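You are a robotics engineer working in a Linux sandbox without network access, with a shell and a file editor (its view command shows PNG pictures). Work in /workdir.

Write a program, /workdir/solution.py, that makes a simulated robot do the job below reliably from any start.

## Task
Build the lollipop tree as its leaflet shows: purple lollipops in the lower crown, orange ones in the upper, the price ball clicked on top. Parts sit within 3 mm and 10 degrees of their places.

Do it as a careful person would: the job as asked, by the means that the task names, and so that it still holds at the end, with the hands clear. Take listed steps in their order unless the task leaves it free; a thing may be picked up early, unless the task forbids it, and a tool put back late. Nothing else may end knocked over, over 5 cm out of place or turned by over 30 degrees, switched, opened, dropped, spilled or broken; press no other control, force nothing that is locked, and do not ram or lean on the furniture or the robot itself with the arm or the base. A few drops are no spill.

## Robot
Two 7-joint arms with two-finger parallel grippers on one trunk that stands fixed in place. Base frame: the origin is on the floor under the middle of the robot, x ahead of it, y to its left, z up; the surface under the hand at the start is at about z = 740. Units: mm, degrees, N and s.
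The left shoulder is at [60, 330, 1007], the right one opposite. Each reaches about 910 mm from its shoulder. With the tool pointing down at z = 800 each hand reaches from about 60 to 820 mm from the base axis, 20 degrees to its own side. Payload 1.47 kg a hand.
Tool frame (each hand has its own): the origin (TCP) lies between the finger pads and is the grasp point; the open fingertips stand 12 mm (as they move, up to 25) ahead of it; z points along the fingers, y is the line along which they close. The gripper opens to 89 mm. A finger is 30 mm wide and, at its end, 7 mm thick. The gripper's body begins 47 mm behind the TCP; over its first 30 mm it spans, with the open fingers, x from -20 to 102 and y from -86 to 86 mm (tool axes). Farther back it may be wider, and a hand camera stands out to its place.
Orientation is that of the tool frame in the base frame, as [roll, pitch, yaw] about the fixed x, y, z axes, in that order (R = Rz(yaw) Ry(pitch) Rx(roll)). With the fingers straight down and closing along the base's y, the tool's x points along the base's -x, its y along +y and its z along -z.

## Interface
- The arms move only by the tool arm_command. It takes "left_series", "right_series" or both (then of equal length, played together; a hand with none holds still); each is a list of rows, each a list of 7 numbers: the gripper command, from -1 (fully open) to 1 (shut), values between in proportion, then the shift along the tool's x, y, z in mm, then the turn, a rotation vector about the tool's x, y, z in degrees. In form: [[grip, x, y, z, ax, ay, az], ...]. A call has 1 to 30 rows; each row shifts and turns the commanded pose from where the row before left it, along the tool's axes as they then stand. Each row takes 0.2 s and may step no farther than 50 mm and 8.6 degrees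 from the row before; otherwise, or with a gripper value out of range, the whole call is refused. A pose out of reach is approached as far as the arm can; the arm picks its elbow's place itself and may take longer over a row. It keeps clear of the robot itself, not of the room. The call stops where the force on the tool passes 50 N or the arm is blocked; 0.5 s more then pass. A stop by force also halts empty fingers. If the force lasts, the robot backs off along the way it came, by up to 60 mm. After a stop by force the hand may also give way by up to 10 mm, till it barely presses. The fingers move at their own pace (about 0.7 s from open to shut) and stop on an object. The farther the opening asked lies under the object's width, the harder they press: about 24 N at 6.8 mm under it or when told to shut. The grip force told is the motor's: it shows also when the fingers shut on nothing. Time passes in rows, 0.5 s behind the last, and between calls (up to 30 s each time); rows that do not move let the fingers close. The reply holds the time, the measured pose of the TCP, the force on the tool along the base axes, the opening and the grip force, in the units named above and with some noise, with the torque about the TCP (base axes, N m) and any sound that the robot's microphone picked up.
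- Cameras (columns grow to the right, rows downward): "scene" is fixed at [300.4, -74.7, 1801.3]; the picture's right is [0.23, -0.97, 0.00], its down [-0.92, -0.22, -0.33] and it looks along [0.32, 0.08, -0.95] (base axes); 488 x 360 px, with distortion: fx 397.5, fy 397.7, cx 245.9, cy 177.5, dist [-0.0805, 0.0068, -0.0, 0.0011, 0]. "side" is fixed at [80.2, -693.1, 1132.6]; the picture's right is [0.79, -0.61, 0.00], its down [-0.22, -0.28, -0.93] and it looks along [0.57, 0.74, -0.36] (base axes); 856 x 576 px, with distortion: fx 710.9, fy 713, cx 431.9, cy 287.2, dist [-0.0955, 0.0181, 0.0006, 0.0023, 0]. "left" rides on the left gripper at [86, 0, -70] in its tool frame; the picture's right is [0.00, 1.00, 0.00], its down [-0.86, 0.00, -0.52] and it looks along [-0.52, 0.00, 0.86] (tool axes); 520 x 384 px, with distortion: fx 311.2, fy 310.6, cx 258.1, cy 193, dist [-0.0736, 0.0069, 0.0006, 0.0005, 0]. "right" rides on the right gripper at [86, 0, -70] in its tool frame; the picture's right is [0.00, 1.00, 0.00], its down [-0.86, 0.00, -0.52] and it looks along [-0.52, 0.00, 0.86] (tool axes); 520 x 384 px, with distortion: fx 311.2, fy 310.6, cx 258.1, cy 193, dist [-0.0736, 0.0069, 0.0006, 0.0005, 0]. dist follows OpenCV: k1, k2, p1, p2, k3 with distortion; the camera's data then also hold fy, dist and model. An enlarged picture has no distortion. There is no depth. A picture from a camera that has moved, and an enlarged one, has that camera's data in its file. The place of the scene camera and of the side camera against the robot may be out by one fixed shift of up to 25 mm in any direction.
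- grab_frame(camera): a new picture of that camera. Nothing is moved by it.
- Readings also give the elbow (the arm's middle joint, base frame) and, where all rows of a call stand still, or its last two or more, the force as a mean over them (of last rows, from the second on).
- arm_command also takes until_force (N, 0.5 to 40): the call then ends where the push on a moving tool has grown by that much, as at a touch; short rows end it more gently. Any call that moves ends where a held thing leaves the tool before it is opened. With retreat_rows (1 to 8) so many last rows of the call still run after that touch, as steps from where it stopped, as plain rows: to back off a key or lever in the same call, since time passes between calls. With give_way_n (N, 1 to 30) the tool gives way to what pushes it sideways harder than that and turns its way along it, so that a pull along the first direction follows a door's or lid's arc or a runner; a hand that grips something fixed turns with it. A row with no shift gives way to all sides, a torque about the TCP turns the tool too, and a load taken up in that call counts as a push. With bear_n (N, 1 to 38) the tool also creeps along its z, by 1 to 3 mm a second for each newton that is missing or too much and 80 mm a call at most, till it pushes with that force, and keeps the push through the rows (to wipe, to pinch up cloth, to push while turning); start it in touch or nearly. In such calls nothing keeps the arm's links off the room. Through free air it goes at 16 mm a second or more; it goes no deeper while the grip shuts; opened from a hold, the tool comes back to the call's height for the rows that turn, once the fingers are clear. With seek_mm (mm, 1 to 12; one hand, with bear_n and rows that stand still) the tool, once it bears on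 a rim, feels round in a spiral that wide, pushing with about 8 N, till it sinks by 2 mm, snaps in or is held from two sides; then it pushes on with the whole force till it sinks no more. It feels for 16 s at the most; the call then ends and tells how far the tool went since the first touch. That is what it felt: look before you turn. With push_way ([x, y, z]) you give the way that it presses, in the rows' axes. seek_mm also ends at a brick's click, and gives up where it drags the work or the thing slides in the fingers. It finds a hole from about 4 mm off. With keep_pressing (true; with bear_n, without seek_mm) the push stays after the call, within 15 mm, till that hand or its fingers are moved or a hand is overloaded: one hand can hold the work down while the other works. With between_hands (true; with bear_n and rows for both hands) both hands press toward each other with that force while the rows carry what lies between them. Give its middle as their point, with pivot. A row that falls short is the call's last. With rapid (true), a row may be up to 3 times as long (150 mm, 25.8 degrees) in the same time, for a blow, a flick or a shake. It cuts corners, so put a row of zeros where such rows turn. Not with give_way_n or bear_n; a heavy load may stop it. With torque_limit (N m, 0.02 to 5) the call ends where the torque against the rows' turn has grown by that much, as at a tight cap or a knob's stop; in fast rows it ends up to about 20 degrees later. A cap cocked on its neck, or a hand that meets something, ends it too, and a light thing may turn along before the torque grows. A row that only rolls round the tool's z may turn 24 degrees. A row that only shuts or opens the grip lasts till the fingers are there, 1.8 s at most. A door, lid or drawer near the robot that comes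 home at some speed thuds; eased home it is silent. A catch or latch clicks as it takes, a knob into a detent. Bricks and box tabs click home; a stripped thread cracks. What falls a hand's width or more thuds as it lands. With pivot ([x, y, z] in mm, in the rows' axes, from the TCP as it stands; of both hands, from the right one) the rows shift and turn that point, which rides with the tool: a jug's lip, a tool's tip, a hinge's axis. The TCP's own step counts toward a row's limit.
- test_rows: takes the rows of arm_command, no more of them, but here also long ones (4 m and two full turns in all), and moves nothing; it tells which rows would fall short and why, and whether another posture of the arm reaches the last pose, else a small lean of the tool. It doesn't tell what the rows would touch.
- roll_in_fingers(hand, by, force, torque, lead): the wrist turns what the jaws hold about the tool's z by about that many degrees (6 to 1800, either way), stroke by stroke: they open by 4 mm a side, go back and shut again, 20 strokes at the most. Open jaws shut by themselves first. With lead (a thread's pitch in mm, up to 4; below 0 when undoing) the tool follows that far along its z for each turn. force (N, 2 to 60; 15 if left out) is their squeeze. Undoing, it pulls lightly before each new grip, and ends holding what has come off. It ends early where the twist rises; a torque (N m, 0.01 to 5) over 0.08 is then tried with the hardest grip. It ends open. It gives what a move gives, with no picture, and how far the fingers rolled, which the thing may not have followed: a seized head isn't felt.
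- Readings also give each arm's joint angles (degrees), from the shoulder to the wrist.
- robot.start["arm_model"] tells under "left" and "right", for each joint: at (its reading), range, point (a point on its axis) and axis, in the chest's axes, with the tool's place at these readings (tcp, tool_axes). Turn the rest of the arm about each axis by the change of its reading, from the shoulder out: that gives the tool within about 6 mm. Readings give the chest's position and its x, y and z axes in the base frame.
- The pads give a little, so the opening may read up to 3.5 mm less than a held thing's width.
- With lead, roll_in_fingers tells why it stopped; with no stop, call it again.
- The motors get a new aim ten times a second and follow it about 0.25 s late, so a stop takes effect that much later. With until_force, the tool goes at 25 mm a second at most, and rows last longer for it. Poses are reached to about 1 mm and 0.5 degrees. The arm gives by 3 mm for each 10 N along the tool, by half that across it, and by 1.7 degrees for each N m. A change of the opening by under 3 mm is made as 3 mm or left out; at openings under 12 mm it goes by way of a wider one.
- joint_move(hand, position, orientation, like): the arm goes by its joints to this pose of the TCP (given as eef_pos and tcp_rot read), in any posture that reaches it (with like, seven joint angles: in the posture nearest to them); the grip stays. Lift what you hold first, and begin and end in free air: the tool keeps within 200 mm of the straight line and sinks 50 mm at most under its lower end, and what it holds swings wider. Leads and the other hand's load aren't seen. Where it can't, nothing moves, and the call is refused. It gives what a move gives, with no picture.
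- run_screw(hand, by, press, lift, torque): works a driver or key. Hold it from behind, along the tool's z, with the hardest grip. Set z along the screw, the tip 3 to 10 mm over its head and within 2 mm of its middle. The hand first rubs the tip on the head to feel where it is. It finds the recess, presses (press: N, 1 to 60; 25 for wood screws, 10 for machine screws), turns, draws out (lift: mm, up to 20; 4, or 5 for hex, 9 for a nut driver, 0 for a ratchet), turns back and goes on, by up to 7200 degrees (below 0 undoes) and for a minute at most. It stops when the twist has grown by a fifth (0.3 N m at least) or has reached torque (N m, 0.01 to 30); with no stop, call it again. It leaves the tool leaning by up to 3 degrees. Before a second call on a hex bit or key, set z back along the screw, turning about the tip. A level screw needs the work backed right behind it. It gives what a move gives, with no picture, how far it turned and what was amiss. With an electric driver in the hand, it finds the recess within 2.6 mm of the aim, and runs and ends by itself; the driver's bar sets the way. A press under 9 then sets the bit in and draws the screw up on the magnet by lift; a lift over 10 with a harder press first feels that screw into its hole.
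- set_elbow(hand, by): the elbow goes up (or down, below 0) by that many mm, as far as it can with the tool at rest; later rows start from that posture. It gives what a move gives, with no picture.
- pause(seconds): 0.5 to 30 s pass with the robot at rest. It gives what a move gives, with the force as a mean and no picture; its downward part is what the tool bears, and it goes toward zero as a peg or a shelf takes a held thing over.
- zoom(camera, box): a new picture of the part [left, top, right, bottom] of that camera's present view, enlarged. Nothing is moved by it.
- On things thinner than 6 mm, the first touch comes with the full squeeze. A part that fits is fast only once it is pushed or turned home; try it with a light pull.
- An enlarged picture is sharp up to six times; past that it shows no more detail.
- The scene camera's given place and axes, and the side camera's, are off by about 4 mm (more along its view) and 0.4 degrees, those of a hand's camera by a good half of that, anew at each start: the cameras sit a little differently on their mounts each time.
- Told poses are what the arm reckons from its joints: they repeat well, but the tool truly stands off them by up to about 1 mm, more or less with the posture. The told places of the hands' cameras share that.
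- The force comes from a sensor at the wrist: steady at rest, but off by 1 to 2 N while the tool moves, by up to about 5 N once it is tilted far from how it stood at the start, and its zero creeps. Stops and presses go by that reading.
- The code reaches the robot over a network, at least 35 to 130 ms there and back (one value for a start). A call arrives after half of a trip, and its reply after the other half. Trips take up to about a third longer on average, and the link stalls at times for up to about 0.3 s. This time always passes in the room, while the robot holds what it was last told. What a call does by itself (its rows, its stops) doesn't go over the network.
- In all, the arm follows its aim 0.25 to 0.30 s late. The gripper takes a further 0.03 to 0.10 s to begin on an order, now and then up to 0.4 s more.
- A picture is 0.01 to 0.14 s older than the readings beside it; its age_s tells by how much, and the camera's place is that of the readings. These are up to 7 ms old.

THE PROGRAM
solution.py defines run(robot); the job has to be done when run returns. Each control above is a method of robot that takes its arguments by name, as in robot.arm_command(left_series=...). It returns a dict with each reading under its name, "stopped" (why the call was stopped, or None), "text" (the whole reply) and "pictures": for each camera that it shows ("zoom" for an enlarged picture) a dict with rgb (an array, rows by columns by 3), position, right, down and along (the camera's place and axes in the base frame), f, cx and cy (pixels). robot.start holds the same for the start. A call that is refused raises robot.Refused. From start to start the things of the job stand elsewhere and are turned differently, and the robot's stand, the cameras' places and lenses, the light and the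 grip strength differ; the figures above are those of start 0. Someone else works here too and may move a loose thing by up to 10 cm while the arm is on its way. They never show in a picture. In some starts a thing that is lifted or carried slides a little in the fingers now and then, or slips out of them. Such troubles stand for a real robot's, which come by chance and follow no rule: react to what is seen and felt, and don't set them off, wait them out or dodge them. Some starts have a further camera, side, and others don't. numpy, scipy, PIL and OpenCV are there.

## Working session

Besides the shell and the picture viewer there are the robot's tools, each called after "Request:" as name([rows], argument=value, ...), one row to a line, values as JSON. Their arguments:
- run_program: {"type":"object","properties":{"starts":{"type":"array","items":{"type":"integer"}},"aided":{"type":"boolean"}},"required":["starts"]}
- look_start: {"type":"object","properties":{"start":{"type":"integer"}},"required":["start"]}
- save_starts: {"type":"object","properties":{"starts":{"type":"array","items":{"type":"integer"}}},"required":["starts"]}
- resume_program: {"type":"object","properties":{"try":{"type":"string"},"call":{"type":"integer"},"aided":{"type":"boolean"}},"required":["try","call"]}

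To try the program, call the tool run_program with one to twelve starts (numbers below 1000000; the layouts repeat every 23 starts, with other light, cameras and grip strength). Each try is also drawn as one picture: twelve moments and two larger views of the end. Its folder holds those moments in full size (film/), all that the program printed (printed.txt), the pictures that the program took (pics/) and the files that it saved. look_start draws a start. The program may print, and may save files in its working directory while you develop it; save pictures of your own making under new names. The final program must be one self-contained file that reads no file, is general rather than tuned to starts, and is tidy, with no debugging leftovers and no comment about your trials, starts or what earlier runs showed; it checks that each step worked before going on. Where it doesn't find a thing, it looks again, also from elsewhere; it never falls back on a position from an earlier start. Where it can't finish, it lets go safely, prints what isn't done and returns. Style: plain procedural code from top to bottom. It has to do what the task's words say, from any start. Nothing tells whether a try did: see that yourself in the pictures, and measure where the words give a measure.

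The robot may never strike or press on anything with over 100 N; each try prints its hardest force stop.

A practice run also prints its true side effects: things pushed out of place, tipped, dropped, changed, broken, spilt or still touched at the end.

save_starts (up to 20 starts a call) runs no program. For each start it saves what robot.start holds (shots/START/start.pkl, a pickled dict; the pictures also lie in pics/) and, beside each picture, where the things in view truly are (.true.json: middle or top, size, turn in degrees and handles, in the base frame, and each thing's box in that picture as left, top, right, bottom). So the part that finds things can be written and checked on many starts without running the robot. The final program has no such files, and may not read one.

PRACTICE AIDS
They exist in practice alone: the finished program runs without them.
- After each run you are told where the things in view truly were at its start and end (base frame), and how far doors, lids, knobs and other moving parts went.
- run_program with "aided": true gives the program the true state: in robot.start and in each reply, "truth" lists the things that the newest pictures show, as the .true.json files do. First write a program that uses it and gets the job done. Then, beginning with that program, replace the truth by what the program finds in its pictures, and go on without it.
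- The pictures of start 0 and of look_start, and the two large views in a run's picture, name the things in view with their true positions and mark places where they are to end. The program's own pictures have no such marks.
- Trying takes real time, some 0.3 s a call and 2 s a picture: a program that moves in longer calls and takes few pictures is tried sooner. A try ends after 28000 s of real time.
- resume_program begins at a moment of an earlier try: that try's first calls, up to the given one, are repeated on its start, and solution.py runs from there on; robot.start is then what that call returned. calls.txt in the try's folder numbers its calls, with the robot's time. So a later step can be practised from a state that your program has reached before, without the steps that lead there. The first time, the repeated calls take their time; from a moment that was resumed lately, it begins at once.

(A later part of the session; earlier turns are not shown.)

```bash
cd /workdir && sed -n 560,1000p solution.py
```

```text
        shows = in_picture(view, points, 4) & ~hidden(eye, beside, own, -0.25)
        edges = edge_offsets(view, points, normals, tone, min(reach, size / 3), (1 + size / 8) * (size < 40))
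        found.append(np.column_stack((points, normals) + edges)[shows])
    rims = [outline(view, place(pose, corners), 0.8) for corners in SHAPES[kind].get("bore", ())]
    for (points, normals), (_, walls) in zip(rims, rims[::-1]):
        shows = in_picture(view, points, 4) & np.all((points - eye) @ walls.T < -0.2, 1)
        found.append(np.column_stack((points, normals) + edge_offsets(view, points, normals, None, reach, 0))[shows])
    found = np.concatenate(found)
    found = found[~hidden(eye, found[:, :3], list(blockers) + view["fingers"], 1.0)]
    return found[:, :3], found[:, 3:6], found[:, 6], found[:, 7], found[:, 8]


def meeting(view, kind, pose, blockers=()):
    """For each point of a thing's outline that shows, how well the picture has an edge there (0 to 1)."""
    _, _, offsets, clear, pixel = edges_of(view, kind, pose, 0.8, blockers)
    return ramp(clear, 0.05, 0.3) * ramp(np.abs(offsets) - 0.6 * pixel, 0.8, 0.3)


def evidence(views, kind, pose, blockers=()):
    """What speaks for a pose: the outline points that meet an edge, less those that don't."""
    return sum(np.sum(meeting(view, kind, pose, blockers) - 0.3) for view in views)


def fit(views, kind, pose, spread, blockers=(), axes=np.eye(4), mount=(1e-4,) * 6, reach=3.0, pivot=None, pool=min):
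    """Moves a pose till the outlines meet the pictures' edges; returns it and the share that do.

    `spread` is how far it may shift and turn along the axes. Given a spread for the mount, the
    camera's seat on the hand is fitted as well, and the views are corrected.
    """
    spread, change = np.r_[spread, mount], np.zeros(12)
    centre = frame(spot(pose, *(pivot or SHAPES[kind]["middle"])), axes[:3, 2], axes[:3, 0])
    start, cameras = inv(centre) @ pose, [view["camera"] for view in views]
    for reach in np.maximum(reach * np.array([1, 0.7, 0.45, 0.3, 0.2, 0.1]), 0.8):
        rows, misses, weights = [], [], []
        for view in views:
            points, normals, offsets, clear, pixel = edges_of(view, kind, pose, reach, blockers)
            levers = [(normals, centre, centre @ small_move(change[:6])), (-normals, view["camera"], view["camera"])]
            rows.append(np.hstack([np.c_[n @ on[:3, :3], np.radians(np.cross(points - at[:3, 3], n) @ on[:3, :3])]
                                   for n, on, at in levers]))
            misses.append(offsets + rows[-1] @ change)
            weights.append(clear / (0.3 + 0.7 * pixel) ** 2)
        rows, misses, weights = map(np.concatenate, (rows, misses, weights))
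        for scale in reach * np.array([1.0, 0.6, 0.4, 0.3]):
            trusted = rows.T * weights / (1 + ((rows @ change - misses) / scale) ** 2) ** 2
            prior = np.diag(1 / (spread ** 2 + change ** 2 / 6))
            change = np.linalg.solve(trusted @ rows + prior, trusted @ misses)
        pose = centre @ small_move(change[:6]) @ start
        for view, camera in zip(views, cameras):
            view["camera"] = camera @ small_move(change[6:])
    meets = [meeting(view, kind, pose, blockers) for view in views]
    return pose, pool(points.sum() / max(len(points), 30) for points in meets)


def tone_map(view, tone):
    """The picture's map of a tone. "contrast" is what has no colour, and differs from its surroundings."""
    if tone not in view and tone == "contrast":
        light = tone_map(view, "light")
        around = cv2.medianBlur((160 * light).astype(np.uint8), 31) / 160 + 0.05
        coloured = cv2.dilate(sum(tone_map(view, hue) for hue in HUES), np.ones((5, 5)))
        view[tone] = ramp(np.abs((light + 0.05) / around - 1), 0.12, 0.35) * ramp(coloured, 0.6, 0.1)
        view[tone] *= ramp(cv2.GaussianBlur(tone_map(view, "pale"), (0, 0), 1.5), 0.15, 0.35)
    elif tone not in view:
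        view[tone] = tone_of(view["image"], tone)
    return view[tone].astype(np.float32)


def ranked(views, kind, poses):
    """The poses in the order of how well the thing's marks show their tones there."""
    scores = 0
    for view in views:
        eyes = spot(inv(poses), *view["camera"][:3, 3])
        for points, tone, weight in SHAPES[kind]["marks"]:
            facing = np.ones(len(points))
            if kind == "price ball" and length(points).max() < BALL_RADIUS:
                facing = ramp(unit(eyes) @ unit(points).T, 0, 0.3) + 1e-3
            values = sample(view, place(poses, points), tone_map(view, tone))
            scores = scores + weight * (facing * values).sum(-1) / facing.sum(-1)
    return poses[np.argsort(-scores, kind="stable")]


def best_match(views, kind, poses):
    return ranked(views, kind, poses)[0]


def variants(pose, axes, *ranges):
    """The pose shifted along and turned about the axes by all combinations of six ranges."""
    x, y, z, ax, ay, az = grid(*ranges)
    return axes @ shift(x, y, z) @ turn("z", az) @ turn("y", ay) @ turn("x", ax) @ inv(axes) @ pose


def span(reach, step):
    return np.linspace(-reach, reach, 2 * round(reach / step) + 1)


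def match(view, kind, poses, spread, blockers=(), axes=np.eye(4), rise=30):
    """The best of many poses, fitted. A stick, or a five-sided bore or post, is sought anew after that."""
    pose, share = fit([view], kind, best_match([view], kind, poses), spread, blockers, axes)
    if kind == "spacer":
        poses = max(pose @ turn("z", span(36, 4)), key=lambda one: evidence([view], kind, one, blockers))[None]
    elif kind == "stand":
        poses = pose @ turn("z", span(36, 2))
    elif kind in CROWN_OF and share < 0.9:
        facing = frame(pose[:3, 3], pose[:3, 2], view["camera"][:3, 3] - pose[:3, 3])
        poses = variants(facing, facing, [0], [0], [0], span(12, 0.5), span(rise, 3), [0])
    else:
        return pose, share
    second = fit([view], kind, best_match([view], kind, poses), spread, blockers, axes, reach=1.5)
    gain = evidence([view], kind, second[0], blockers) - evidence([view], kind, pose, blockers)
    return second if gain > 4 * (kind != "stand") and second[1] > share else (pose, share)


def lying_spread(kind):
    lean = 5.0 if kind in CROWN_OF else 0.05 if kind in ("stand", "rack") else 0.7
    return [20, 20, 0.4, lean, lean, 30]


def match_lying(view, kind, point, blockers=()):
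    """The pose and the share of a thing that lies, in any of its rests, where the point shows."""
    eye, offsets, found = view["camera"][:3, 3], span(min(SHAPES[kind]["radius"], 18), 3), []
    for rest in SHAPES[kind]["rests"]:
        middle = spot(rest, *SHAPES[kind]["middle"])
        at = eye + (point - eye) * (middle[2] - eye[2]) / (point[2] - eye[2])
        poses = variants(shift(*at - middle) @ rest, shift(*at), offsets, offsets, [0], [0], [0], span(180, 6))
        pose = best_match([view], kind, poses)
        at = spot(pose, *SHAPES[kind]["middle"])
        poses = variants(pose, shift(*at), span(2, 1), span(2, 1), [0], [0], [0], span(180, 1.5))
        found.append(match(view, kind, poses, lying_spread(kind), blockers))
    return max(found, key=lambda entry: entry[1])


def match_propped(views, kind, points, blockers):
    """The pose and the share of a part that lies or leans in any way, with its middle near one of the points.

    Poses are scattered at random, and then ever more closely round the best of them.
    """
    middle, chance, found = SHAPES[kind]["middle"], np.random.default_rng(0), []
    for rest in list(SHAPES[kind]["rests"]) * 2:
        turns = turn("z", span(180, 3)) @ shift(*-spot(rest, *middle)) @ rest
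        poses = np.concatenate(shift(*points.T)[:, None] @ turns)
        for scatter in 0.72 ** np.arange(10):
            x, y, z, ax, ay, az = chance.normal(0, scatter * np.array([6, 6, 6, 22, 22, 22]), (len(poses), 6)).T
            about = shift(*spot(poses, *middle).T)
            poses = about @ shift(x, y, z) @ turn("z", az) @ turn("y", ay) @ turn("x", ax) @ inv(about) @ poses
            free = gaps(blockers, spot(poses, *middle), 0) > 3
            poses = ranked(views, kind, poses[free == free.max()])[:100].repeat(30, 0)
        pose = fit(views, kind, poses[0], [9] * 6, blockers, reach=5.0)[0]
        shares = [fit([view], kind, pose, [0.7] * 6, blockers, reach=1.5)[1] for view in views]
        found.append((pose, np.mean(sorted(shares)[-2:])))
    return max(found, key=lambda entry: entry[1])


def swings_to_edges(view, pose, tool):
    """A held lollipop's poses, swung between the pads till it ends at each edge that crosses its stick."""
    eye, tip = view["camera"][:3, 3], spot(pose, 0, 0, 1.7 - STICK_LENGTH)
    facing, along, swings = frame(tip, tip - eye, -pose[:3, 2]), span(25, 0.2), span(30, 0.25)
    strip = place(facing, np.transpose(grid(along, span(1, 0.25), [0]))).reshape(-1, 3, 3, 3)
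    colours, line = sample(view, strip).mean(2), strip[2:-3, 1, 1]
    light = colours - 0.55 * colours.mean(-1, keepdims=True)
    change = length(light[5:] - light[:-5]).mean(1) / (colours[2:-3].mean((1, 2)) + 0.1)
    on_stick = tone_of(colours[2:-3, 1], "dull") > 0.5
    on_stick &= ~hidden(eye, line, [sphere(pose[:3, 3], HEAD_RADIUS + 0.5)] + view["fingers"], 0)
    edges = (change == ndimage.maximum_filter1d(change, 15)) & (change > 0.05)
    edges &= np.roll(ndimage.binary_opening(on_stick, np.ones(8)), 5)
    poses = variants(pose, frame(pose[:3, 3], tool[:3, 2], tool[:3, 0]), [0], [0], [0], [0], swings, [0])
    rays = unit(line[edges] - 1.8 * facing[:3, 0] - eye)
    misses = length(np.cross(spot(poses, 0, 0, 1.7 - STICK_LENGTH) - eye, rays[:, None]))
    return poses[np.argmin(misses + np.abs(swings) / 8, 1)]


def match_held(view, kind, pose, tool, slides, blockers, free):
    """The pose and the share of a part in the fingers, where it may have slid that far and, if free, swung."""
    eye, found = view["camera"][:3, 3], []
    sight = frame(spot(tool, 0, 0, 17), spot(tool, 0, 0, 17) - eye, tool[:3, 0])
    if kind in ROUND:
        pose = frame(pose[:3, 3], pose[:3, 2], eye - pose[:3, 3])
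    for slide in slides:
        swings = span(4 * slide * (kind not in CROWN_OF or slide > 6), 3)
        poses = variants(pose, sight, span(slide, 1), [0], [0], [0], swings, span(slide * (kind not in ROUND), 3))
        found.append(match(view, kind, poses, HELD_SPREAD, blockers, tool, rise=0))

    def merit(entry):
        change = length(entry[0][:3, 3] - pose[:3, 3]) + angle_between(entry[0][:3, 2], pose[:3, 2])
        return evidence([view], kind, entry[0], blockers) - 1.5 * np.sqrt(change)

    for _ in range(2 * (free and kind in CROWN_OF)):
        found += [fit([view], kind, swung, HELD_SPREAD, blockers, tool, reach=1.5)
                  for swung in swings_to_edges(view, max(found, key=merit)[0], tool)]
    return max(found, key=merit)


# ---------------------------------------------------------------- the table from above

def table_points(height):
    """The map's points (rows along x, columns along y) at a height over the table."""
    return np.stack(np.broadcast_arrays(MAP_X[:, None], MAP_Y, TABLE + height), -1)


def seen_on_map(view):
    if "seen" not in view:
        points = table_points(10)
        seen = in_picture(view, points)
        seen[seen] = ~hidden(view["camera"][:3, 3], points[seen], view["fingers"], 6.0)
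        view["seen"] = seen
    return view["seen"]


def sightings(view, kind):
    """Points where a whole picture shows a blob of the thing's tone and size, the clearest first."""
    shape = SHAPES[kind]
    points = table_points(spot(shape["rests"][0], *shape["middle"])[2] - TABLE)
    seen, size = seen_on_map(view), shape["radius"] / MAP_STEP
    tone = np.zeros(seen.shape, np.float32)
    tone[seen] = sample(view, points[seen], tone_map(view, shape["tone"]))
    weighted = np.dstack([tone, seen]).astype(np.float32)
    inner, outer = (cv2.GaussianBlur(weighted, (0, 0), size * width) for width in (0.5, 1.3))
    blob = inner[..., 0] - outer[..., 0] / np.maximum(outer[..., 1], 0.01)
    peaks = (blob == ndimage.maximum_filter(blob, int(1.5 * size) | 1)) & (inner[..., 1] > 0.8)
    peaks &= blob > (0.23 if kind == "spacer" else 0.15)
    return points[peaks][np.argsort(-blob[peaks])]


def mosaic(views, height):
    """The table's colours from above, each from the view that sees it most steeply; black where none does."""
    points = table_points(height)
    colours, nearest = np.zeros(points.shape, np.float32), np.full(points.shape[:2], np.inf)
    for view in views:
        distance = length(points - view["camera"][:3, 3])
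        better = seen_on_map(view) & (distance < nearest)
        colours[better], nearest[better] = sample(view, points[better]), distance[better]
    return colours


def patches(mask, least_area):
    """The map points (x, y) of each connected patch that covers that many square mm."""
    labels, count = ndimage.label(mask)
    found = [table_points(0)[labels == k, :2] for k in range(1, count + 1)]
    return [points for points in found if len(points) * MAP_STEP ** 2 > least_area]


def find_walls(views):
    """The table's front, back, right and left: where its colour ends, or where nothing was seen."""
    pale = ndimage.median_filter(tone_of(mosaic(views, 0), "pale"), 3)

    def run_about(places, profile, low, high):
        off = profile > np.median(profile[(places > low) & (places < high)]) + 0.2
        return (places[off & (places < low)].max(initial=places[0]),
                places[off & (places > high)].min(initial=places[-1]))

    right, left = run_about(MAP_Y, np.percentile(pale[MAP_X >= 150], 15, axis=0), -400, 400)
    _, back = run_about(MAP_X, np.percentile(pale[:, (MAP_Y > right) & (MAP_Y < left)], 25, axis=1), 350, 750)
    return back - TABLE_DEPTH, back, right, left


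def find_leaflets(views, bounds, stand):
    """A leaning slab for each leaflet, whose foot is the near edge of a large pale patch by the back wall."""
    _, back, right, left = bounds
    points, slabs = table_points(0), []
    pale = ndimage.binary_opening(ndimage.binary_closing(tone_of(mosaic(views, 0), "pale") > 0.55), np.ones((4, 4)))
    pale &= (MAP_X[:, None] < back - 15) & (MAP_Y > right + 15) & (MAP_Y < left - 15)
    pale &= np.any([seen_on_map(view) for view in views], 0) & (length(points - stand[:3, 3]) > 72)
    for patch in patches(pale, 3000):
        columns = np.unique(patch[:, 1])
        if patch[:, 0].max() < back - 60 or np.ptp(patch[:, 0]) < 80 or len(columns) < 12:
            continue
        edge = np.array([patch[patch[:, 1] == y, 0].min() for y in columns])
        slope, start = grid(np.linspace(-0.3, 0.3, 61), np.arange(edge.min(), back - 80))
        lines = start[:, None] + slope[:, None] * (columns - columns.mean())
        line = lines[np.argmax(ramp(np.abs(lines - edge), 6, 0).sum(1) - 20 * np.abs(slope))]
        first, last = np.c_[line - 3, columns, 0 * line + TABLE][np.abs(line - edge) < 20][[0, -1]]
        foot = frame((first + last) / 2, UP, np.cross(last - first, UP)) @ turn("y", LEAFLET_LEAN)
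        half = [100, length(last - first) / 2 + 5, LEAFLET_LENGTH / 2]
        slabs.append(box(foot @ shift(half[0], 0, half[2]), half))
    return slabs


def find_clutter(views):
    """Boxes round the wooden things, with the racks fitted closely, the red-framed sign and the clear box by it."""
    colours, solids = mosaic(views, 16), []
    wood, red = tone_of(colours, "wood") > 0.3, ndimage.binary_closing(tone_of(colours, "red") > 0.3)
    found = [(patch, 3) for patch in patches(ndimage.binary_opening(wood, np.ones((4, 4))), 1000)]
    for patch, rim in found + [(patch, 12) for patch in patches(ndimage.binary_fill_holes(red) & ~red, 900)]:
        middle, size, yaw = cv2.minAreaRect(patch.astype(np.float32))
        pose = shift(*middle, TABLE) @ turn("z", yaw + 90 * (size[1] > size[0]))
        if abs(max(size) - 260) < 30 and abs(min(size) - 55) < 20:
            solids += moved(fit(views, "rack", pose, lying_spread("rack"), reach=9.0)[0], SHAPES["rack"]["solids"])
        else:
            solids.append(box(pose @ shift(0, 0, 15), [max(size) / 2 + rim, min(size) / 2 + rim, 15]))
        if rim > 3 and max(size) > 50:
            solids.append(box(shift(middle[0], middle[1] - 112, TABLE + 50), [36, 34, 50]))
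    return solids


def room_solids(back, right, left):
    """The table, level with the robot's plate; the walls; the arms' feet and the robot's mast."""
    return [box(shift(860, 0, TABLE - 50), [1000, 2000, 50]), box(shift(back + 500, 0, 1000), [500, 2000, 1000]),
            box(shift(0, left + 500, 1000), [2000, 500, 1000]), box(shift(0, right - 500, 1000), [2000, 500, 1000]),
            *(rod([x, y, TABLE], [x, y, top], radius) for x, y, top, radius in ROBOT_COLUMNS)]


# ---------------------------------------------------------------- moving the arms
# `cell` holds all that is known: the robot, its arms, the room's solids, the stand and the parts.
# A step that can't go on raises RuntimeError; the main loop then clears the hands and tries anew.

def take_readings(cell, reply):
    for hand, arm in cell["arms"].items():
        if hand + "_eef_pos" in reply:
            arm["tool"] = shift(*reply[hand + "_eef_pos"])
            arm["tool"][:3, :3] = Rotation.from_euler("xyz", reply[hand + "_tcp_rot"], degrees=True).as_matrix()
            arm["joints"] = np.array(reply[hand + "_joint angles"])
            arm["opening"] = reply[hand + "_gripper_width"]
            arm["force"] = np.array(reply[hand + "_contact_force"])


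def other_arm(cell, arm):
    return next(other for other in cell["arms"].values() if other is not arm)


def loose_parts(cell):
    held = [arm["load"] for arm in cell["arms"].values()]
    return [part for part in cell["parts"] if not part["seated"] and not any(part is load for load in held)]


def tree_things(cell):
    return [thing for thing in [cell["stand"]] if thing] + [part for part in cell["parts"] if part["seated"]]


def arm_solids(arm, joints):
    links = zip(link_poses(arm, joints), ARM_SPHERES + [np.r_[HAND_SPHERES, [[0, 0, -20, 60]]]])
    return [sphere(ball[:3], ball[3]) for pose, spheres in links for ball in moved_spheres(pose, spheres)]


def obstacles(cell, but=()):
    """All known solids, the table first, except those of the given things."""
    things = [thing for thing in tree_things(cell) + loose_parts(cell) if not any(thing is one for one in but)]
    return cell["room"] + cell["clutter"] + solids_of(things)


def least_gap(solids, poses, spheres):
    return gaps(solids, place(poses, spheres[:, :3]), spheres[:, 3]).min(-1)


def hand_gap(solids, tools, opening):
    """The free room round the hand at each tool pose; its body counts as 4 mm larger than it is."""
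    return least_gap(solids, tools, np.r_[finger_spheres(opening), HAND_SPHERES + [0, 0, 0, 4]])


def links_gap(solids, arm, joints):
    return np.min([least_gap(solids, *link) for link in zip(link_poses(arm, joints), ARM_SPHERES)], 0)


def posture_change(a, b):
    """How the joints differ; the first and the third act as one while the upper arm stands upright."""
    change, lean = np.subtract(b, a), np.radians(a[1])
    change[..., 0], change[..., 2] = change[..., 0] + change[..., 2] * np.cos(lean), change[..., 2] * np.sin(lean)
    return np.abs(change)


def nearest_posture(arm, tool, joints, within):
    _, options, awkward = postures(arm, tool[None])
    change = posture_change(joints, options)
    costs = length(change) / 30 + np.abs(options[:, 2] - joints[2]) / 120 + awkward
    usable = np.flatnonzero(change.max(1, initial=0) < within)
    return options[usable[np.argmin(costs[usable])]] if len(usable) else None


def rooms_at(arm, solids, joints, margin):
    """How much more than their margins the hand, the links and the load have at each posture."""
    tools = link_poses(arm, joints)[3]
    rooms = [hand_gap(solids, tools, arm["opening"]) - margin, links_gap(solids, arm, joints) - max(margin, 15)]
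    if arm["load"]:
        rooms.append(least_gap(solids, tools @ arm["hold"], SHAPES[arm["load"]["kind"]]["spheres"]) - margin)
    return np.array(rooms)


def way_is_clear(arm, solids, start, end, margin):
    """Whether a joint move keeps its margin; close to its ends it may be as tight as they are."""
    if any(np.abs(np.subtract(way, [start, end])).max() < 10 for way in arm["refused"]):
        return False
    joints = np.linspace(start, end, int(np.abs(end - start).max() / 1.5) + 8)
    tools = link_poses(arm, joints)[3]
    path = tools[:, :3, 3]
    stray = length(path - np.linspace(path[0], path[-1], len(path))).max()
    if stray > 185 or path[:, 2].min() < min(path[0, 2], path[-1, 2]) - 40:
        return False
    rooms = rooms_at(arm, solids, joints, margin)
    run = np.r_[0, np.cumsum(length(np.diff(place(tools, [[0, 0, 60], CAMERA_PLACE]), axis=0)).max(1))]
    needed = np.minimum(rooms[:, :1] + 0.08 * run, rooms[:, -1:] + 0.08 * (run[-1] - run)) - 1.5
    return np.all(rooms >= np.minimum(needed, 0))


def stopovers(arm, joints):
    """Postures above the given one and drawn in toward the shoulder."""
    tool = link_poses(arm, joints)[3]
    inward = unit((arm["shoulder"] - tool[:3, 3]) * [1, 1, 0])
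    steps = [UP * up + inward * back
             for up, back in ((50, 10), (120, 35), (210, 70), (110, 150), (300, 150), (200, -60))]
    found = [nearest_posture(arm, shift(*step) @ tool, joints, 75) for step in steps + [-70 * tool[:3, 2]]]
    return [posture for posture in found if posture is not None]


def find_route(cell, arm, goal):
    """The quickest clear chain of postures to the goal, which keeps a load low, or None."""
    other = other_arm(cell, arm)
    solids = obstacles(cell) + arm_solids(other, other["joints"])
    start = arm["joints"]
    if way_is_clear(arm, solids, start, goal, 22):
        return [goal]
    nodes = [posture for joints in (start, goal, (start + goal) / 2) for posture in stopovers(arm, joints)]
    for q in (start, goal):
        nodes += [np.r_[arm["home"][:6], q[6]], np.r_[q[0], -12, q[2], 112, 0, 78, q[6]],
                  np.r_[q[0] + q[2], -12, 0, 112, 0, 78, q[6]]]
    nodes = [start, goal] + list(np.array(nodes)[rooms_at(arm, solids, np.array(nodes), 15).min(0) > 0])
    heights = link_poses(arm, np.array(nodes))[3][:, 2, 3]
    stops = 35 + bool(arm["load"]) * np.maximum(heights - heights[:2].max(), 0) / 2
    for margin in (22, 10, 3):
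        queue, reached = [(0.0, [0])], set()
        while queue:
            queue.sort(key=lambda entry: -entry[0])
            cost, chain = queue.pop()
            last = chain[-1]
            if last in reached or (last and not way_is_clear(arm, solids, nodes[chain[-2]], nodes[last], margin)):
                continue
            if last == 1:
                return [nodes[k] for k in chain[1:]]
            reached.add(last)
            for k in set(range(len(nodes))) - reached:
                detour = sum(sign * np.abs(a - b).max() for sign, a, b in
                             ((1, nodes[last], nodes[k]), (1, nodes[k], goal), (-1, nodes[last], goal)))
                queue.append((cost + detour + stops[k] * (k != 1), chain + [k]))
    return None


def lose(cell, part, why):
    """Strikes a part from what is known, so that it is sought anew, and ends the step."""
    for arm in cell["arms"].values():
        if arm["load"] is part:
            part["pose"], arm["load"] = arm["tool"] @ arm["hold"], None
    cell["parts"] = [other for other in cell["parts"] if other is not part]
    cell["lost at"] = middle_of(part)
    raise RuntimeError("the %s %s" % (part["kind"], why))
```

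```bash
cd /workdir && sed -n 1000,1480p solution.py
```

```text
def check_load(cell, arm, reply):
    if arm["load"] and arm["opening"] < 0.4 * arm["held width"] - 1:
        lose(cell, arm["load"], "slipped out of the fingers")
    return reply


def swing(cell, arm, joints):
    """One move by the joints, made in halves where the robot refuses it; tells whether the arm got there."""
    tool, half_way = link_poses(arm, joints)[3], (arm["joints"] + joints) / 2
    angles = Rotation.from_matrix(tool[:3, :3]).as_euler("xyz", degrees=True)
    try:
        reply = cell["robot"].joint_move(hand=arm["name"], position=tool[:3, 3].tolist(),
                                         orientation=angles.tolist(), like=joints.tolist())
    except cell["robot"].Refused:
        return (np.abs(joints - half_way).max() > 10 and swing(cell, arm, half_way)
                and np.abs(arm["joints"] - half_way).max() < 20 and swing(cell, arm, joints))
    take_readings(cell, reply)
    arm["aim"] = arm["tool"] if reply["stopped"] else tool
    if check_load(cell, arm, reply)["stopped"]:
        raise RuntimeError(reply["stopped"])
    return True


def travel(cell, arm, goal):
    """Takes the arm to a posture, round whatever is in the way."""
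    for _ in range(5):
        if posture_change(arm["joints"], goal).max() < 1:
            return
        route = find_route(cell, arm, goal)
        if route is None:
            break
        for joints in route:
            if not swing(cell, arm, joints):
                arm["refused"].append([arm["joints"], joints])
                break
            if joints is not goal and np.abs(arm["joints"] - joints).max() > 20:
                break
        else:
            return
    arm["shunned"].append(goal)
    raise RuntimeError("the %s arm finds no clear way" % arm["name"])


def rows_between(start, end, grip, step):
    """Rows for a straight move in steps of at most that many mm."""
    spin = Rotation.from_matrix(start[:3, :3].T @ end[:3, :3]).as_rotvec(degrees=True)
    way = start[:3, :3].T @ (end[:3, 3] - start[:3, 3])
    count = int(max(1, np.ceil(length(way) / step), np.ceil(length(spin) / min(step, 8))))
    return [[grip] + (Rotation.from_rotvec(-spin * k / count, degrees=True).apply(way) / count).tolist()
            + (spin / count).tolist() for k in range(count)]


def glide(cell, arm, legs, **options):
    """Moves the tool in straight lines through (pose, mm a row) legs and returns the last reply."""
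    rows, start = [], arm["aim"]
    for end, step in legs:
        rows += rows_between(start, end, arm["grip"], step)
        start = end
    for first in range(0, len(rows), 30):
        reply = cell["robot"].arm_command(**{arm["name"] + "_series": rows[first:first + 30]}, **options)
        take_readings(cell, reply)
        if reply["stopped"]:
            break
    arm["aim"] = arm["tool"] if reply["stopped"] else start
    return check_load(cell, arm, reply)


def grip_command(opening):
    return float(np.clip(1 - 2 * opening / FULL_OPENING, -1, 1))


def set_opening(cell, arm, opening):
    if abs(grip_command(opening) - arm["grip"]) > 0.02:
        arm["grip"] = grip_command(opening)
        glide(cell, arm, [(arm["aim"], 1)])


def best_postures(cell, arm, paths, costs, solids):
    """Yields (cost, path number, posture at its first pose), the cheapest first.

    A path is a few tool poses close together, which the arm has to reach in like postures.
    """
    if not len(paths):
        return
    other = other_arm(cell, arm)
    parked = arm_solids(other, other["home"])
    which, options, awkward = postures(arm, paths[:, 0])
    total, tries = np.asarray(costs)[which] + awkward, np.zeros(len(paths), int)
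    for joints in arm["shunned"]:
        total += 10 * (np.abs(options - joints).max(1, initial=0) < 30)
    for k in np.argsort(total):
        path = paths[which[k]]
        tries[which[k]] += 1
        if tries[which[k]] not in (1, 2, 5, 6, 11, 12):
            continue
        chain = [options[k]]
        for tool in path[1:]:
            chain.append(None if chain[-1] is None else nearest_posture(arm, tool, chain[-1], 40))
        if chain[-1] is None or hand_gap(parked, path, 50).min() < 30:
            tries[which[k]] = 99
        elif links_gap(solids + parked, arm, np.array(chain)).min() > 15:
            tries[which[k]] = 99
            yield total[k], which[k], options[k]


def go_to_any(cell, arm, tools, costs):
    """Takes the arm to the cheapest tool pose that stands well clear; returns its number, or None."""
    park(cell, other_arm(cell, arm))
    solids = obstacles(cell)
    clear = np.flatnonzero(hand_gap(solids, tools, arm["opening"]) > 22)
    options = best_postures(cell, arm, tools[clear, None], np.asarray(costs)[clear], solids)
    for _, (_, number, joints) in zip(range(4), options):
        if find_route(cell, arm, joints):
            travel(cell, arm, joints)
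            return clear[number]
    return None


def hand_pose(yaw, tilt, roll=0.0):
    """A tool turn: fingers down and the camera toward yaw, then tipped so that the camera rises."""
    return turn("z", yaw) @ turn("y", -np.asarray(tilt)) @ turn("x", 180 + np.asarray(roll))


def camera_tools(eye, target, yaws):
    """The tool poses that set the camera at the eye, facing the target, on the yaw's side of the hand."""
    return frame(eye, np.subtract(target, eye), spot(turn("z", yaws), -1, 0, 0)) @ inv(camera_in_tool() @ turn("z", 90))


def in_sight(tools, points):
    """Whether the hand's camera has the points well inside its picture, for each tool pose."""
    local = place(inv(tools @ camera_in_tool()), points)
    return (np.abs(local[..., 0]) < 0.78 * local[..., 2]) & (np.abs(local[..., 1]) < 0.58 * local[..., 2])


def choose_home(cell, arm):
    """A resting posture, drawn in and turned away from the other arm, from which the camera sees the tree."""
    outward, yaw, tilt = grid([45, 35, 25, 12, 0], span(140, 10), [10, 0, -10, -20])
    tools = (shift(*arm["shoulder"]) @ turn("z", outward * np.sign(arm["shoulder"][1])) @ shift(310, 0, 60)
             @ hand_pose(yaw, tilt))
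    costs = (yaw / 120) ** 2 - outward / 8
    if cell["stand"]:
        tree = place(cell["stand"]["pose"], turned([(70, 0), (95, 110), (60, 215)], 6))
        sideways = np.abs(place(inv(tools), tree)[..., 1].mean(-1)) / length(tools[:, :3, 3] - tree.mean(0))
        costs = costs + 40 * (1 - in_sight(tools, tree).mean(-1)) + (sideways / 0.2) ** 2
    which, options, awkward = postures(arm, tools)
    room = np.minimum(links_gap(cell["room"], arm, options), hand_gap(cell["room"], tools, FULL_OPENING)[which])
    arm["home"] = options[np.argmin(costs[which] + awkward + np.maximum(40 - room, 0))]


def park(cell, arm):
    if length((arm["tool"] - link_poses(arm, arm["home"])[3]) @ [100, 0, 100, 1]) > 5:
        travel(cell, arm, arm["home"])
    if not arm["load"]:
        set_opening(cell, arm, FULL_OPENING)


# ---------------------------------------------------------------- looking round

def sweep(cell, arm, aside=0.0):
    """Yields whole pictures of the arm's half of the table, from near to far."""
    side = np.sign(arm["shoulder"][1])
    set_opening(cell, arm, 0)
    for x, y, ahead, outward in ((420, 300, -80, 20), (520, 220, 20, 0), (640, 250, 100, 70)):
        eye = np.array([x - abs(aside) / 4, side * (y + aside), TABLE + 510])
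        target = eye + [ahead, side * (outward - aside / 2), -510]
        if go_to_any(cell, arm, camera_tools(eye, target, [0, -20, 20]), [0, 3, 3]) is not None:
            if arm["table colour"] is None:
                rgb = cell["robot"].grab_frame(camera=arm["name"])["pictures"][arm["name"]]["rgb"]
                arm["table colour"] = np.median(rgb[:len(rgb) // 2, len(rgb) // 4:-len(rgb) // 4], axis=(0, 1))
            yield look(cell, arm)


def go_above(cell, arm, target, distance, twist=0.0, slant=0.0):
    """Sets the camera over a point, leaning toward the shoulder if it must, and twisted as far as it can."""
    heading = np.degrees(np.arctan2(*(target - arm["shoulder"])[1::-1]))
    lean, aside, yaw = grid([0, 10, 20, 32], span(30, 15), twist + span(30, 10))
    eyes = target + spot(turn("z", heading) @ turn("x", aside) @ turn("y", -lean), 0, 0, distance)
    costs = lean / 3 + np.abs(aside - slant) / 3 + np.abs(yaw - twist) / 12
    return go_to_any(cell, arm, camera_tools(eyes, target, heading + yaw), costs) is not None


def spot_stand(cell, views):
    """The stand's rough pose in whole pictures, or None."""
    found = [fit([view], "stand", shift(*point[:2], TABLE), lying_spread("stand"), reach=20.0)
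             for view in views for point in sightings(view, "stand")[:3] if gaps(cell["room"], point, 0) > 5]
    pose, share = max(found, key=lambda entry: entry[1], default=(None, 0))
    return pose if share > 0.3 else None


def move_tree(cell, stand):
    """Gives the stand a new pose, turned the least that its five sides allow, with all that sits on it."""
    old = cell["stand"]["pose"]
    stand = min(stand @ turn("z", range(0, 360, 72)), key=lambda pose: angle_between(pose[:3, 0], old[:3, 0]))
    for thing in tree_things(cell):
        thing["pose"] = stand @ inv(old) @ thing["pose"]


def others(cell, thing):
    return solids_of([other for other in tree_things(cell) + loose_parts(cell) if other is not thing]) + cell["clutter"]


def sight_stand(cell, arm, twist=0.0):
    """Measures the stand from right above its post, wherever it has got to, and returns that view."""
    stand = cell["stand"]
    for attempt in range(6):
        set_opening(cell, arm, FULL_OPENING)
        foot = stand["pose"][:3, 3]
        go_above(cell, arm, foot, 340, twist + 20 * (attempt // 2))
        view = look(cell, arm, corners_of("stand", stand["pose"]), 15)
        pose, share = match_lying(view, "stand", middle_of(stand), others(cell, stand))
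        if share < 0.6:
            pose = spot_stand(cell, [look(cell, arm)] if attempt % 3 < 2 else list(sweep(cell, arm, -120)))
        if pose is not None:
            bare = share >= 0.6 and len(tree_things(cell)) == 1
            move_tree(cell, pose if bare else shift(*pose[:3, 3] - foot) @ stand["pose"])
            if share >= 0.6 and length(pose[:3, 3] - foot) < 10:
                for crown in seated(cell, "wide crown"):
                    pose = match(view, "wide crown", crown["pose"] @ turn("z", span(36, 2)), SEATED_SPREAD)[0]
                    if angle_between(pose[:3, 0], crown["pose"][:3, 0]) > 4:
                        move_tree(cell, frame(stand["pose"][:3, 3], UP, pose[:3, 0]))
                return view
    raise RuntimeError("the stand isn't found")


def calibrate(cell, arm):
    """Finds how the camera truly sits on the hand, from three views of the stand at different twists."""
    for _ in range(3):
        views = [sight_stand(cell, arm, twist) for twist in np.sign(arm["shoulder"][1]) * np.array([-65, 0, 65])]
        pose = fit(views, "stand", cell["stand"]["pose"], [9, 9, 1e-3, 1e-3, 1e-3, 1e-3], others(cell, cell["stand"]),
                   mount=[9, 9, 1e-3, 1e-3, 1e-3, 1e-3], reach=8.0)[0]
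        pose[2, 3] = TABLE
        pose, share = fit(views, "stand", pose, [9, 9, 0.02, 0.01, 0.01, 3], others(cell, cell["stand"]),
                          mount=[3, 3, 3, 0.25, 0.25, 1e-3], reach=2.0)
        if share > 0.7:
            arm["mount"] = inv(views[0]["told"]) @ views[0]["camera"]
            return move_tree(cell, pose)
    raise RuntimeError("the %s camera's views of the stand don't agree" % arm["name"])


def map_room(cell, views):
    for view in views:
        view["camera"] = view["told"] @ view["arm"]["mount"]
    cell["bounds"] = find_walls(views)
    cell["room"], cell["clutter"] = room_solids(*cell["bounds"][1:]), find_clutter(views)
    stand = spot_stand(cell, views)
    if stand is None:
        raise RuntimeError("the stand isn't found")
    cell["room"] += find_leaflets(views, cell["bounds"], stand)
    cell["stand"] = cell["stand"] or {"kind": "stand", "pose": stand}


def new_part(kind, pose, eye=None):
    """A part's record. The eye is given where one view alone has placed the part, as lying on the table."""
    return {"kind": kind, "pose": pose, "eye": eye, "seated": False, "clicked": False, "tries": 0}


def seated(cell, kind):
    return [part for part in cell["parts"] if part["kind"] == kind and part["seated"]]


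def missing(cell, kind):
    return STEPS.count(kind) - sum(part["kind"] == kind for part in cell["parts"])


def nearest_arm(cell, point):
    return min(cell["arms"].values(), key=lambda arm: length(arm["shoulder"] - point))


def surround(kind, point, heights):
    """Rings that take in a whole part whose middle is near the point."""
    reach = 95 if kind in CROWN_OF else 25 + 1.6 * SHAPES[kind]["radius"]
    return point + turned([(reach, height) for height in heights], 8)


def sight_propped(cell, kind, eye, point, blockers):
    """Measures from three sides a part that showed from the eye at this point, but may lie on top of something."""
    arm, middle = nearest_arm(cell, point), SHAPES[kind]["middle"]
    points = point + np.arange(-6, 170, 3)[:, None] * unit(eye - point)
    set_opening(cell, arm, FULL_OPENING)
    views = [look(cell, arm, surround(kind, points[15], [-40, 40]), 0)
             for slant in (0, -30, 30) if go_above(cell, arm, points[15], 290, slant, slant)]
    pose, share = match_propped(views, kind, points, blockers) if len(views) > 1 else (None, 0)
    if share < 0.65:
        return None
    lying, share = match_lying(views[0], kind, spot(pose, *middle), blockers)
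    return lying if share > 0.7 and length(spot(lying, *middle) - spot(pose, *middle)) < 4 else pose


def may_be_propped(cell, part):
    return part["eye"] is not None and hidden(part["eye"], middle_of(part)[None], others(cell, part), 8)[0]


def blobs(cell, whole):
    """Yields (kind, point) for each blob in a whole picture that may be a missing part."""
    for kind in sorted(set(STEPS), key=lambda kind: (kind == "spacer", kind)):
        for point in sightings(whole, kind) if missing(cell, kind) else ():
            known = cell["room"][1:] + solids_of([part for part in cell["parts"] if part["kind"] == kind])
            if missing(cell, kind) and not hidden(whole["camera"][:3, 3], point[None], known, 3)[0]:
                yield kind, point


def scan(cell, whole, least_share):
    """Enlarges each blob, and adds the parts whose shapes fit as lying on the table."""
    eye = whole["camera"][:3, 3]
    for kind, point in blobs(cell, whole):
        colourless = kind == "spacer"
        solids = cell["room"][1:] + cell["clutter"] + solids_of(cell["parts"] + [cell["stand"]] * colourless)
        borne = point[0] > cell["bounds"][0] or (abs(point[1]) < 260 and eye[0] < cell["bounds"][0])
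        if borne and gaps(solids, point, 0) >= 3 + 5 * colourless:
            view = look(cell, whole["arm"], surround(kind, point, [0]), 0)
            pose, share = match_lying(view, kind, point, others(cell, None))
            part, corners = new_part(kind, pose, eye), corners_of(kind, pose)
            shows = in_picture(view, corners) & ~hidden(eye, corners, view["fingers"], 0)
            if share > least_share + 0.12 * colourless and shows.mean() > 0.95 and gaps(solids, middle_of(part), 0) > 3:
                cell["parts"].append(part)


def scan_tops(cell, whole, tried):
    """Measures each blob that shows on top of other things, and adds the parts whose shapes fit."""
    eye = whole["camera"][:3, 3]
    for kind, point in blobs(cell, whole):
        untried = all(length(point - other) > 25 for other in tried[kind])
        if untried and hidden(eye, point[None], others(cell, None), 1.5 * SHAPES[kind]["radius"])[0]:
            tried[kind].append(point)
            pose = sight_propped(cell, kind, eye, point, others(cell, None))
            if pose is not None and gaps(solids_of(cell["parts"]), spot(pose, *SHAPES[kind]["middle"]), 0) > 3:
                cell["parts"].append(new_part(kind, pose))


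def views_round(cell, point):
    """Yields whole pictures of the table under a point, from three sides."""
    target = np.r_[point[:2], TABLE]
    arm = min(cell["arms"].values(), key=lambda arm: length(arm["tool"][:3, 3] - target))
    for slant in (0, 30, -30):
        if go_above(cell, arm, target, 400, slant, slant):
            set_opening(cell, arm, FULL_OPENING * (slant == 0))
            yield look(cell, arm)


def find_parts(cell):
    """Looks for the missing parts: where one was lost, then over the whole table and the robot's plate."""
    def both_sweeps(aside):
        return (view for arm in cell["arms"].values() for view in sweep(cell, arm, aside))

    rounds = [(both_sweeps(0), 0.62), (both_sweeps(-130), 0.55), (views_round(cell, [80, 0]), 0.6),
              (both_sweeps(70), 0.52)]
    if cell["lost at"] is not None:
        rounds.insert(0, (views_round(cell, cell["lost at"]), 0.55))
    cell["lost at"], tried = None, {kind: [] for kind in STEPS}
    for views, least_share in rounds:
        seen = []
        while len(cell["parts"]) < len(STEPS) and (view := next(views, None)):
            scan(cell, view, least_share)
            seen.append(view)
        for view in seen:
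            scan_tops(cell, view, tried)


def survey(cell):
    """Maps the room, sets both cameras true and finds the parts."""
    arms = list(cell["arms"].values())
    views = [view for arm in arms for view in sweep(cell, arm)]
    map_room(cell, views)
    for arm in arms:
        choose_home(cell, arm)
    for arm in arms[::-1]:
        calibrate(cell, arm)
    map_room(cell, views)
    for arm in arms:
        choose_home(cell, arm)
    find_parts(cell)


# ---------------------------------------------------------------- planning holds
# A hold is a part's pose in the tool's frame. A plan pairs a hold with a way to take the part from
# where it lies and a way to bring it to a goal: a seat on the tree, or a handier place on the table.

def body_holds(kind, grip, width, extent):
    """Holds on one body of a part, a sphere or a cylinder: (holds, costs, group numbers)."""
    if extent:
        downs = [16, 24] if kind in CROWN_OF else [1, 5, 10, 16, extent - 10]
        ranges = [span(180, 12)[1:], [0], span(180, 18 if width < 20 else 12)[1:], downs, [-8, 0, 8], [4 + width / 8]]
    else:
        skews = span(60, 20) if kind in CROWN_OF else span(30, 30)
        ranges = [span(180, 7.5)[1:], skews, span(180, 12)[1:], [0], [-8, 0, 8],
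                  np.array([0.25, 0.32, 0.4]) * width]
    slant, skew, spin, down, across, depth = grid(*ranges)
    pad = shift(across, 0, tip_reach(width) - depth) @ turn("y", slant) @ turn("x", 180 + skew) @ shift(0, 0, down)
    line = place(pad, np.linspace([0, 0, 0], [0, 0, -extent], 30))
    inside = np.minimum(15.5 - np.abs(line[..., 0]), 19.5 - np.abs(line[..., 2] + 19.5 - tip_reach(width)))
    if extent:
        costs = (13 / (extent * (inside > 0).mean(1) + 0.1)) ** 2 + 12 / width
    else:
        costs = (8 / inside[:, 0]) ** 2 + np.abs(skew) / 10
    groups = np.arange(len(slant)) // np.prod([len(values) for values in ranges[3:]])
    return pad @ turn("z", spin) @ inv(grip), costs, groups


def hold_tables(cell, kind):
    """For each body of a part: the tool's poses in the part's frame, their costs and groups, and the width."""
    if kind not in cell["holds"]:
        cell["holds"][kind] = []
        for grip, width, extent in SHAPES[kind]["grips"]:
            holds, costs, groups = body_holds(kind, grip, width, extent)
            copies = turn("z", range(0, 360, 72)) if length(grip[:2, 3]) else [np.eye(4)]
            for copy in copies:
                cell["holds"][kind].append((copy @ inv(holds), costs, groups, width))
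    return cell["holds"][kind]


def approach(tools):
    """The poses on the way down to each tool pose: the hover, a point straight above it, and the pose."""
    return np.stack([shift(0, 0, 62) @ tools @ shift(0, 0, -40), shift(0, 0, 32) @ tools, tools], 1)


def lowest_point(tools, opening):
    """How far the hand stays over the table."""
    tips = np.transpose(grid([-16, 16], [-opening / 2 - 7, opening / 2 + 7], [25.0], [0]))
    knuckles = np.c_[finger_joints(opening), [12] * 4]
    spheres = np.r_[tips, knuckles, knuckles * [1, -1, 1, 1], HAND_SPHERES + [0, 0, 0, 6]]
    return (tools[:, 2, :3] @ spheres[:, :3].T - spheres[:, 3]).min(1) + tools[:, 2, 3] - TABLE


def tightness(gap, ample):
    return 4 * ramp(gap, ample, 0) ** 2


def grasps(cell, part):
    """The clear grasps of a part, the best of each group: rows of (cost, width, opening), and tool poses."""
    kind, solids, own = part["kind"], obstacles(cell, [part])[1:], solids_of([part])
    rows, poses = [np.zeros((0, 3))], [np.zeros((0, 4, 4))]
    pose = frame(part["pose"][:3, 3], part["pose"][:3, 2]) if kind in ROUND else part["pose"]
    for relative, hold_costs, groups, width in hold_tables(cell, kind):
        downward = np.flatnonzero(relative[:, :3, 2] @ pose[2, :3] < -0.1)
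        tools = pose @ relative[downward]
        for opening in (width + 12, width + 6):
            floor = lowest_point(tools, opening)
            keep = np.flatnonzero(floor > 1.2)
            room = hand_gap(solids, tools[keep], opening)
            for lift, jaws, near in ((0, opening, own), (0, width, solids), (7, opening, solids + own),
                                     (16, opening, solids + own), (32, opening, solids + own)):
                keep, room = keep[room > 0.8], room[room > 0.8]
                room = np.minimum(room, hand_gap(near, shift(0, 0, lift) @ tools[keep], jaws))
            keep, room = keep[room > 0.8], room[room > 0.8]
            costs = hold_costs[downward[keep]] + tightness(room, 6) + tightness(floor[keep], 3)
            order = np.argsort(costs)
            order = order[np.unique(groups[downward[keep[order]]], return_index=True)[1]]
            order = order[hand_gap(solids, approach(tools[keep[order]])[:, 0], opening) > 5]
            rows.append(np.column_stack(np.broadcast_arrays(costs[order], width, opening)))
            poses.append(tools[keep[order]])
            roomy = np.isin(groups[downward], groups[downward[keep[room > 3]]])
            downward, tools = downward[~roomy], tools[~roomy]
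    return np.concatenate(rows), np.concatenate(poses)


def seats_for(cell, kind):
    if kind in SEAT_HEIGHT:
        return [cell["stand"]["pose"] @ shift(0, 0, SEAT_HEIGHT[kind])]
    crowns = [crown["pose"] for crown in seated(cell, CROWN_OF[kind])] + seats_for(cell, CROWN_OF[kind])
    return crowns[0] @ tube_frames(CROWN_OF[kind]) @ shift(0, 0, STICK_LENGTH - TUBE_DEPTH)


def seat_of(cell, part):
    return min(seats_for(cell, part["kind"]), key=lambda seat: length(seat[:3, 3] - part["pose"][:3, 3]))


def next_seat(cell, kind):
    """The pose in which the next part of this kind is built in: the free one farthest from the robot."""
    taken = [seat_of(cell, part) for part in seated(cell, kind)]
    free = [seat for seat in seats_for(cell, kind) if not any(np.allclose(seat, other) for other in taken)]
    return max(free, key=lambda seat: length(seat[:2, 3]))


def nose_of(kind):
    """Where a part's leading end lies on its z axis, and how far it travels from first touch to its seat."""
    if kind in CROWN_OF:
        return -STICK_LENGTH, TUBE_DEPTH
    nose = -NECK_LENGTH if kind == "price ball" else 0.0
    return nose, POST_TOP - SEAT_HEIGHT[kind] - nose
```

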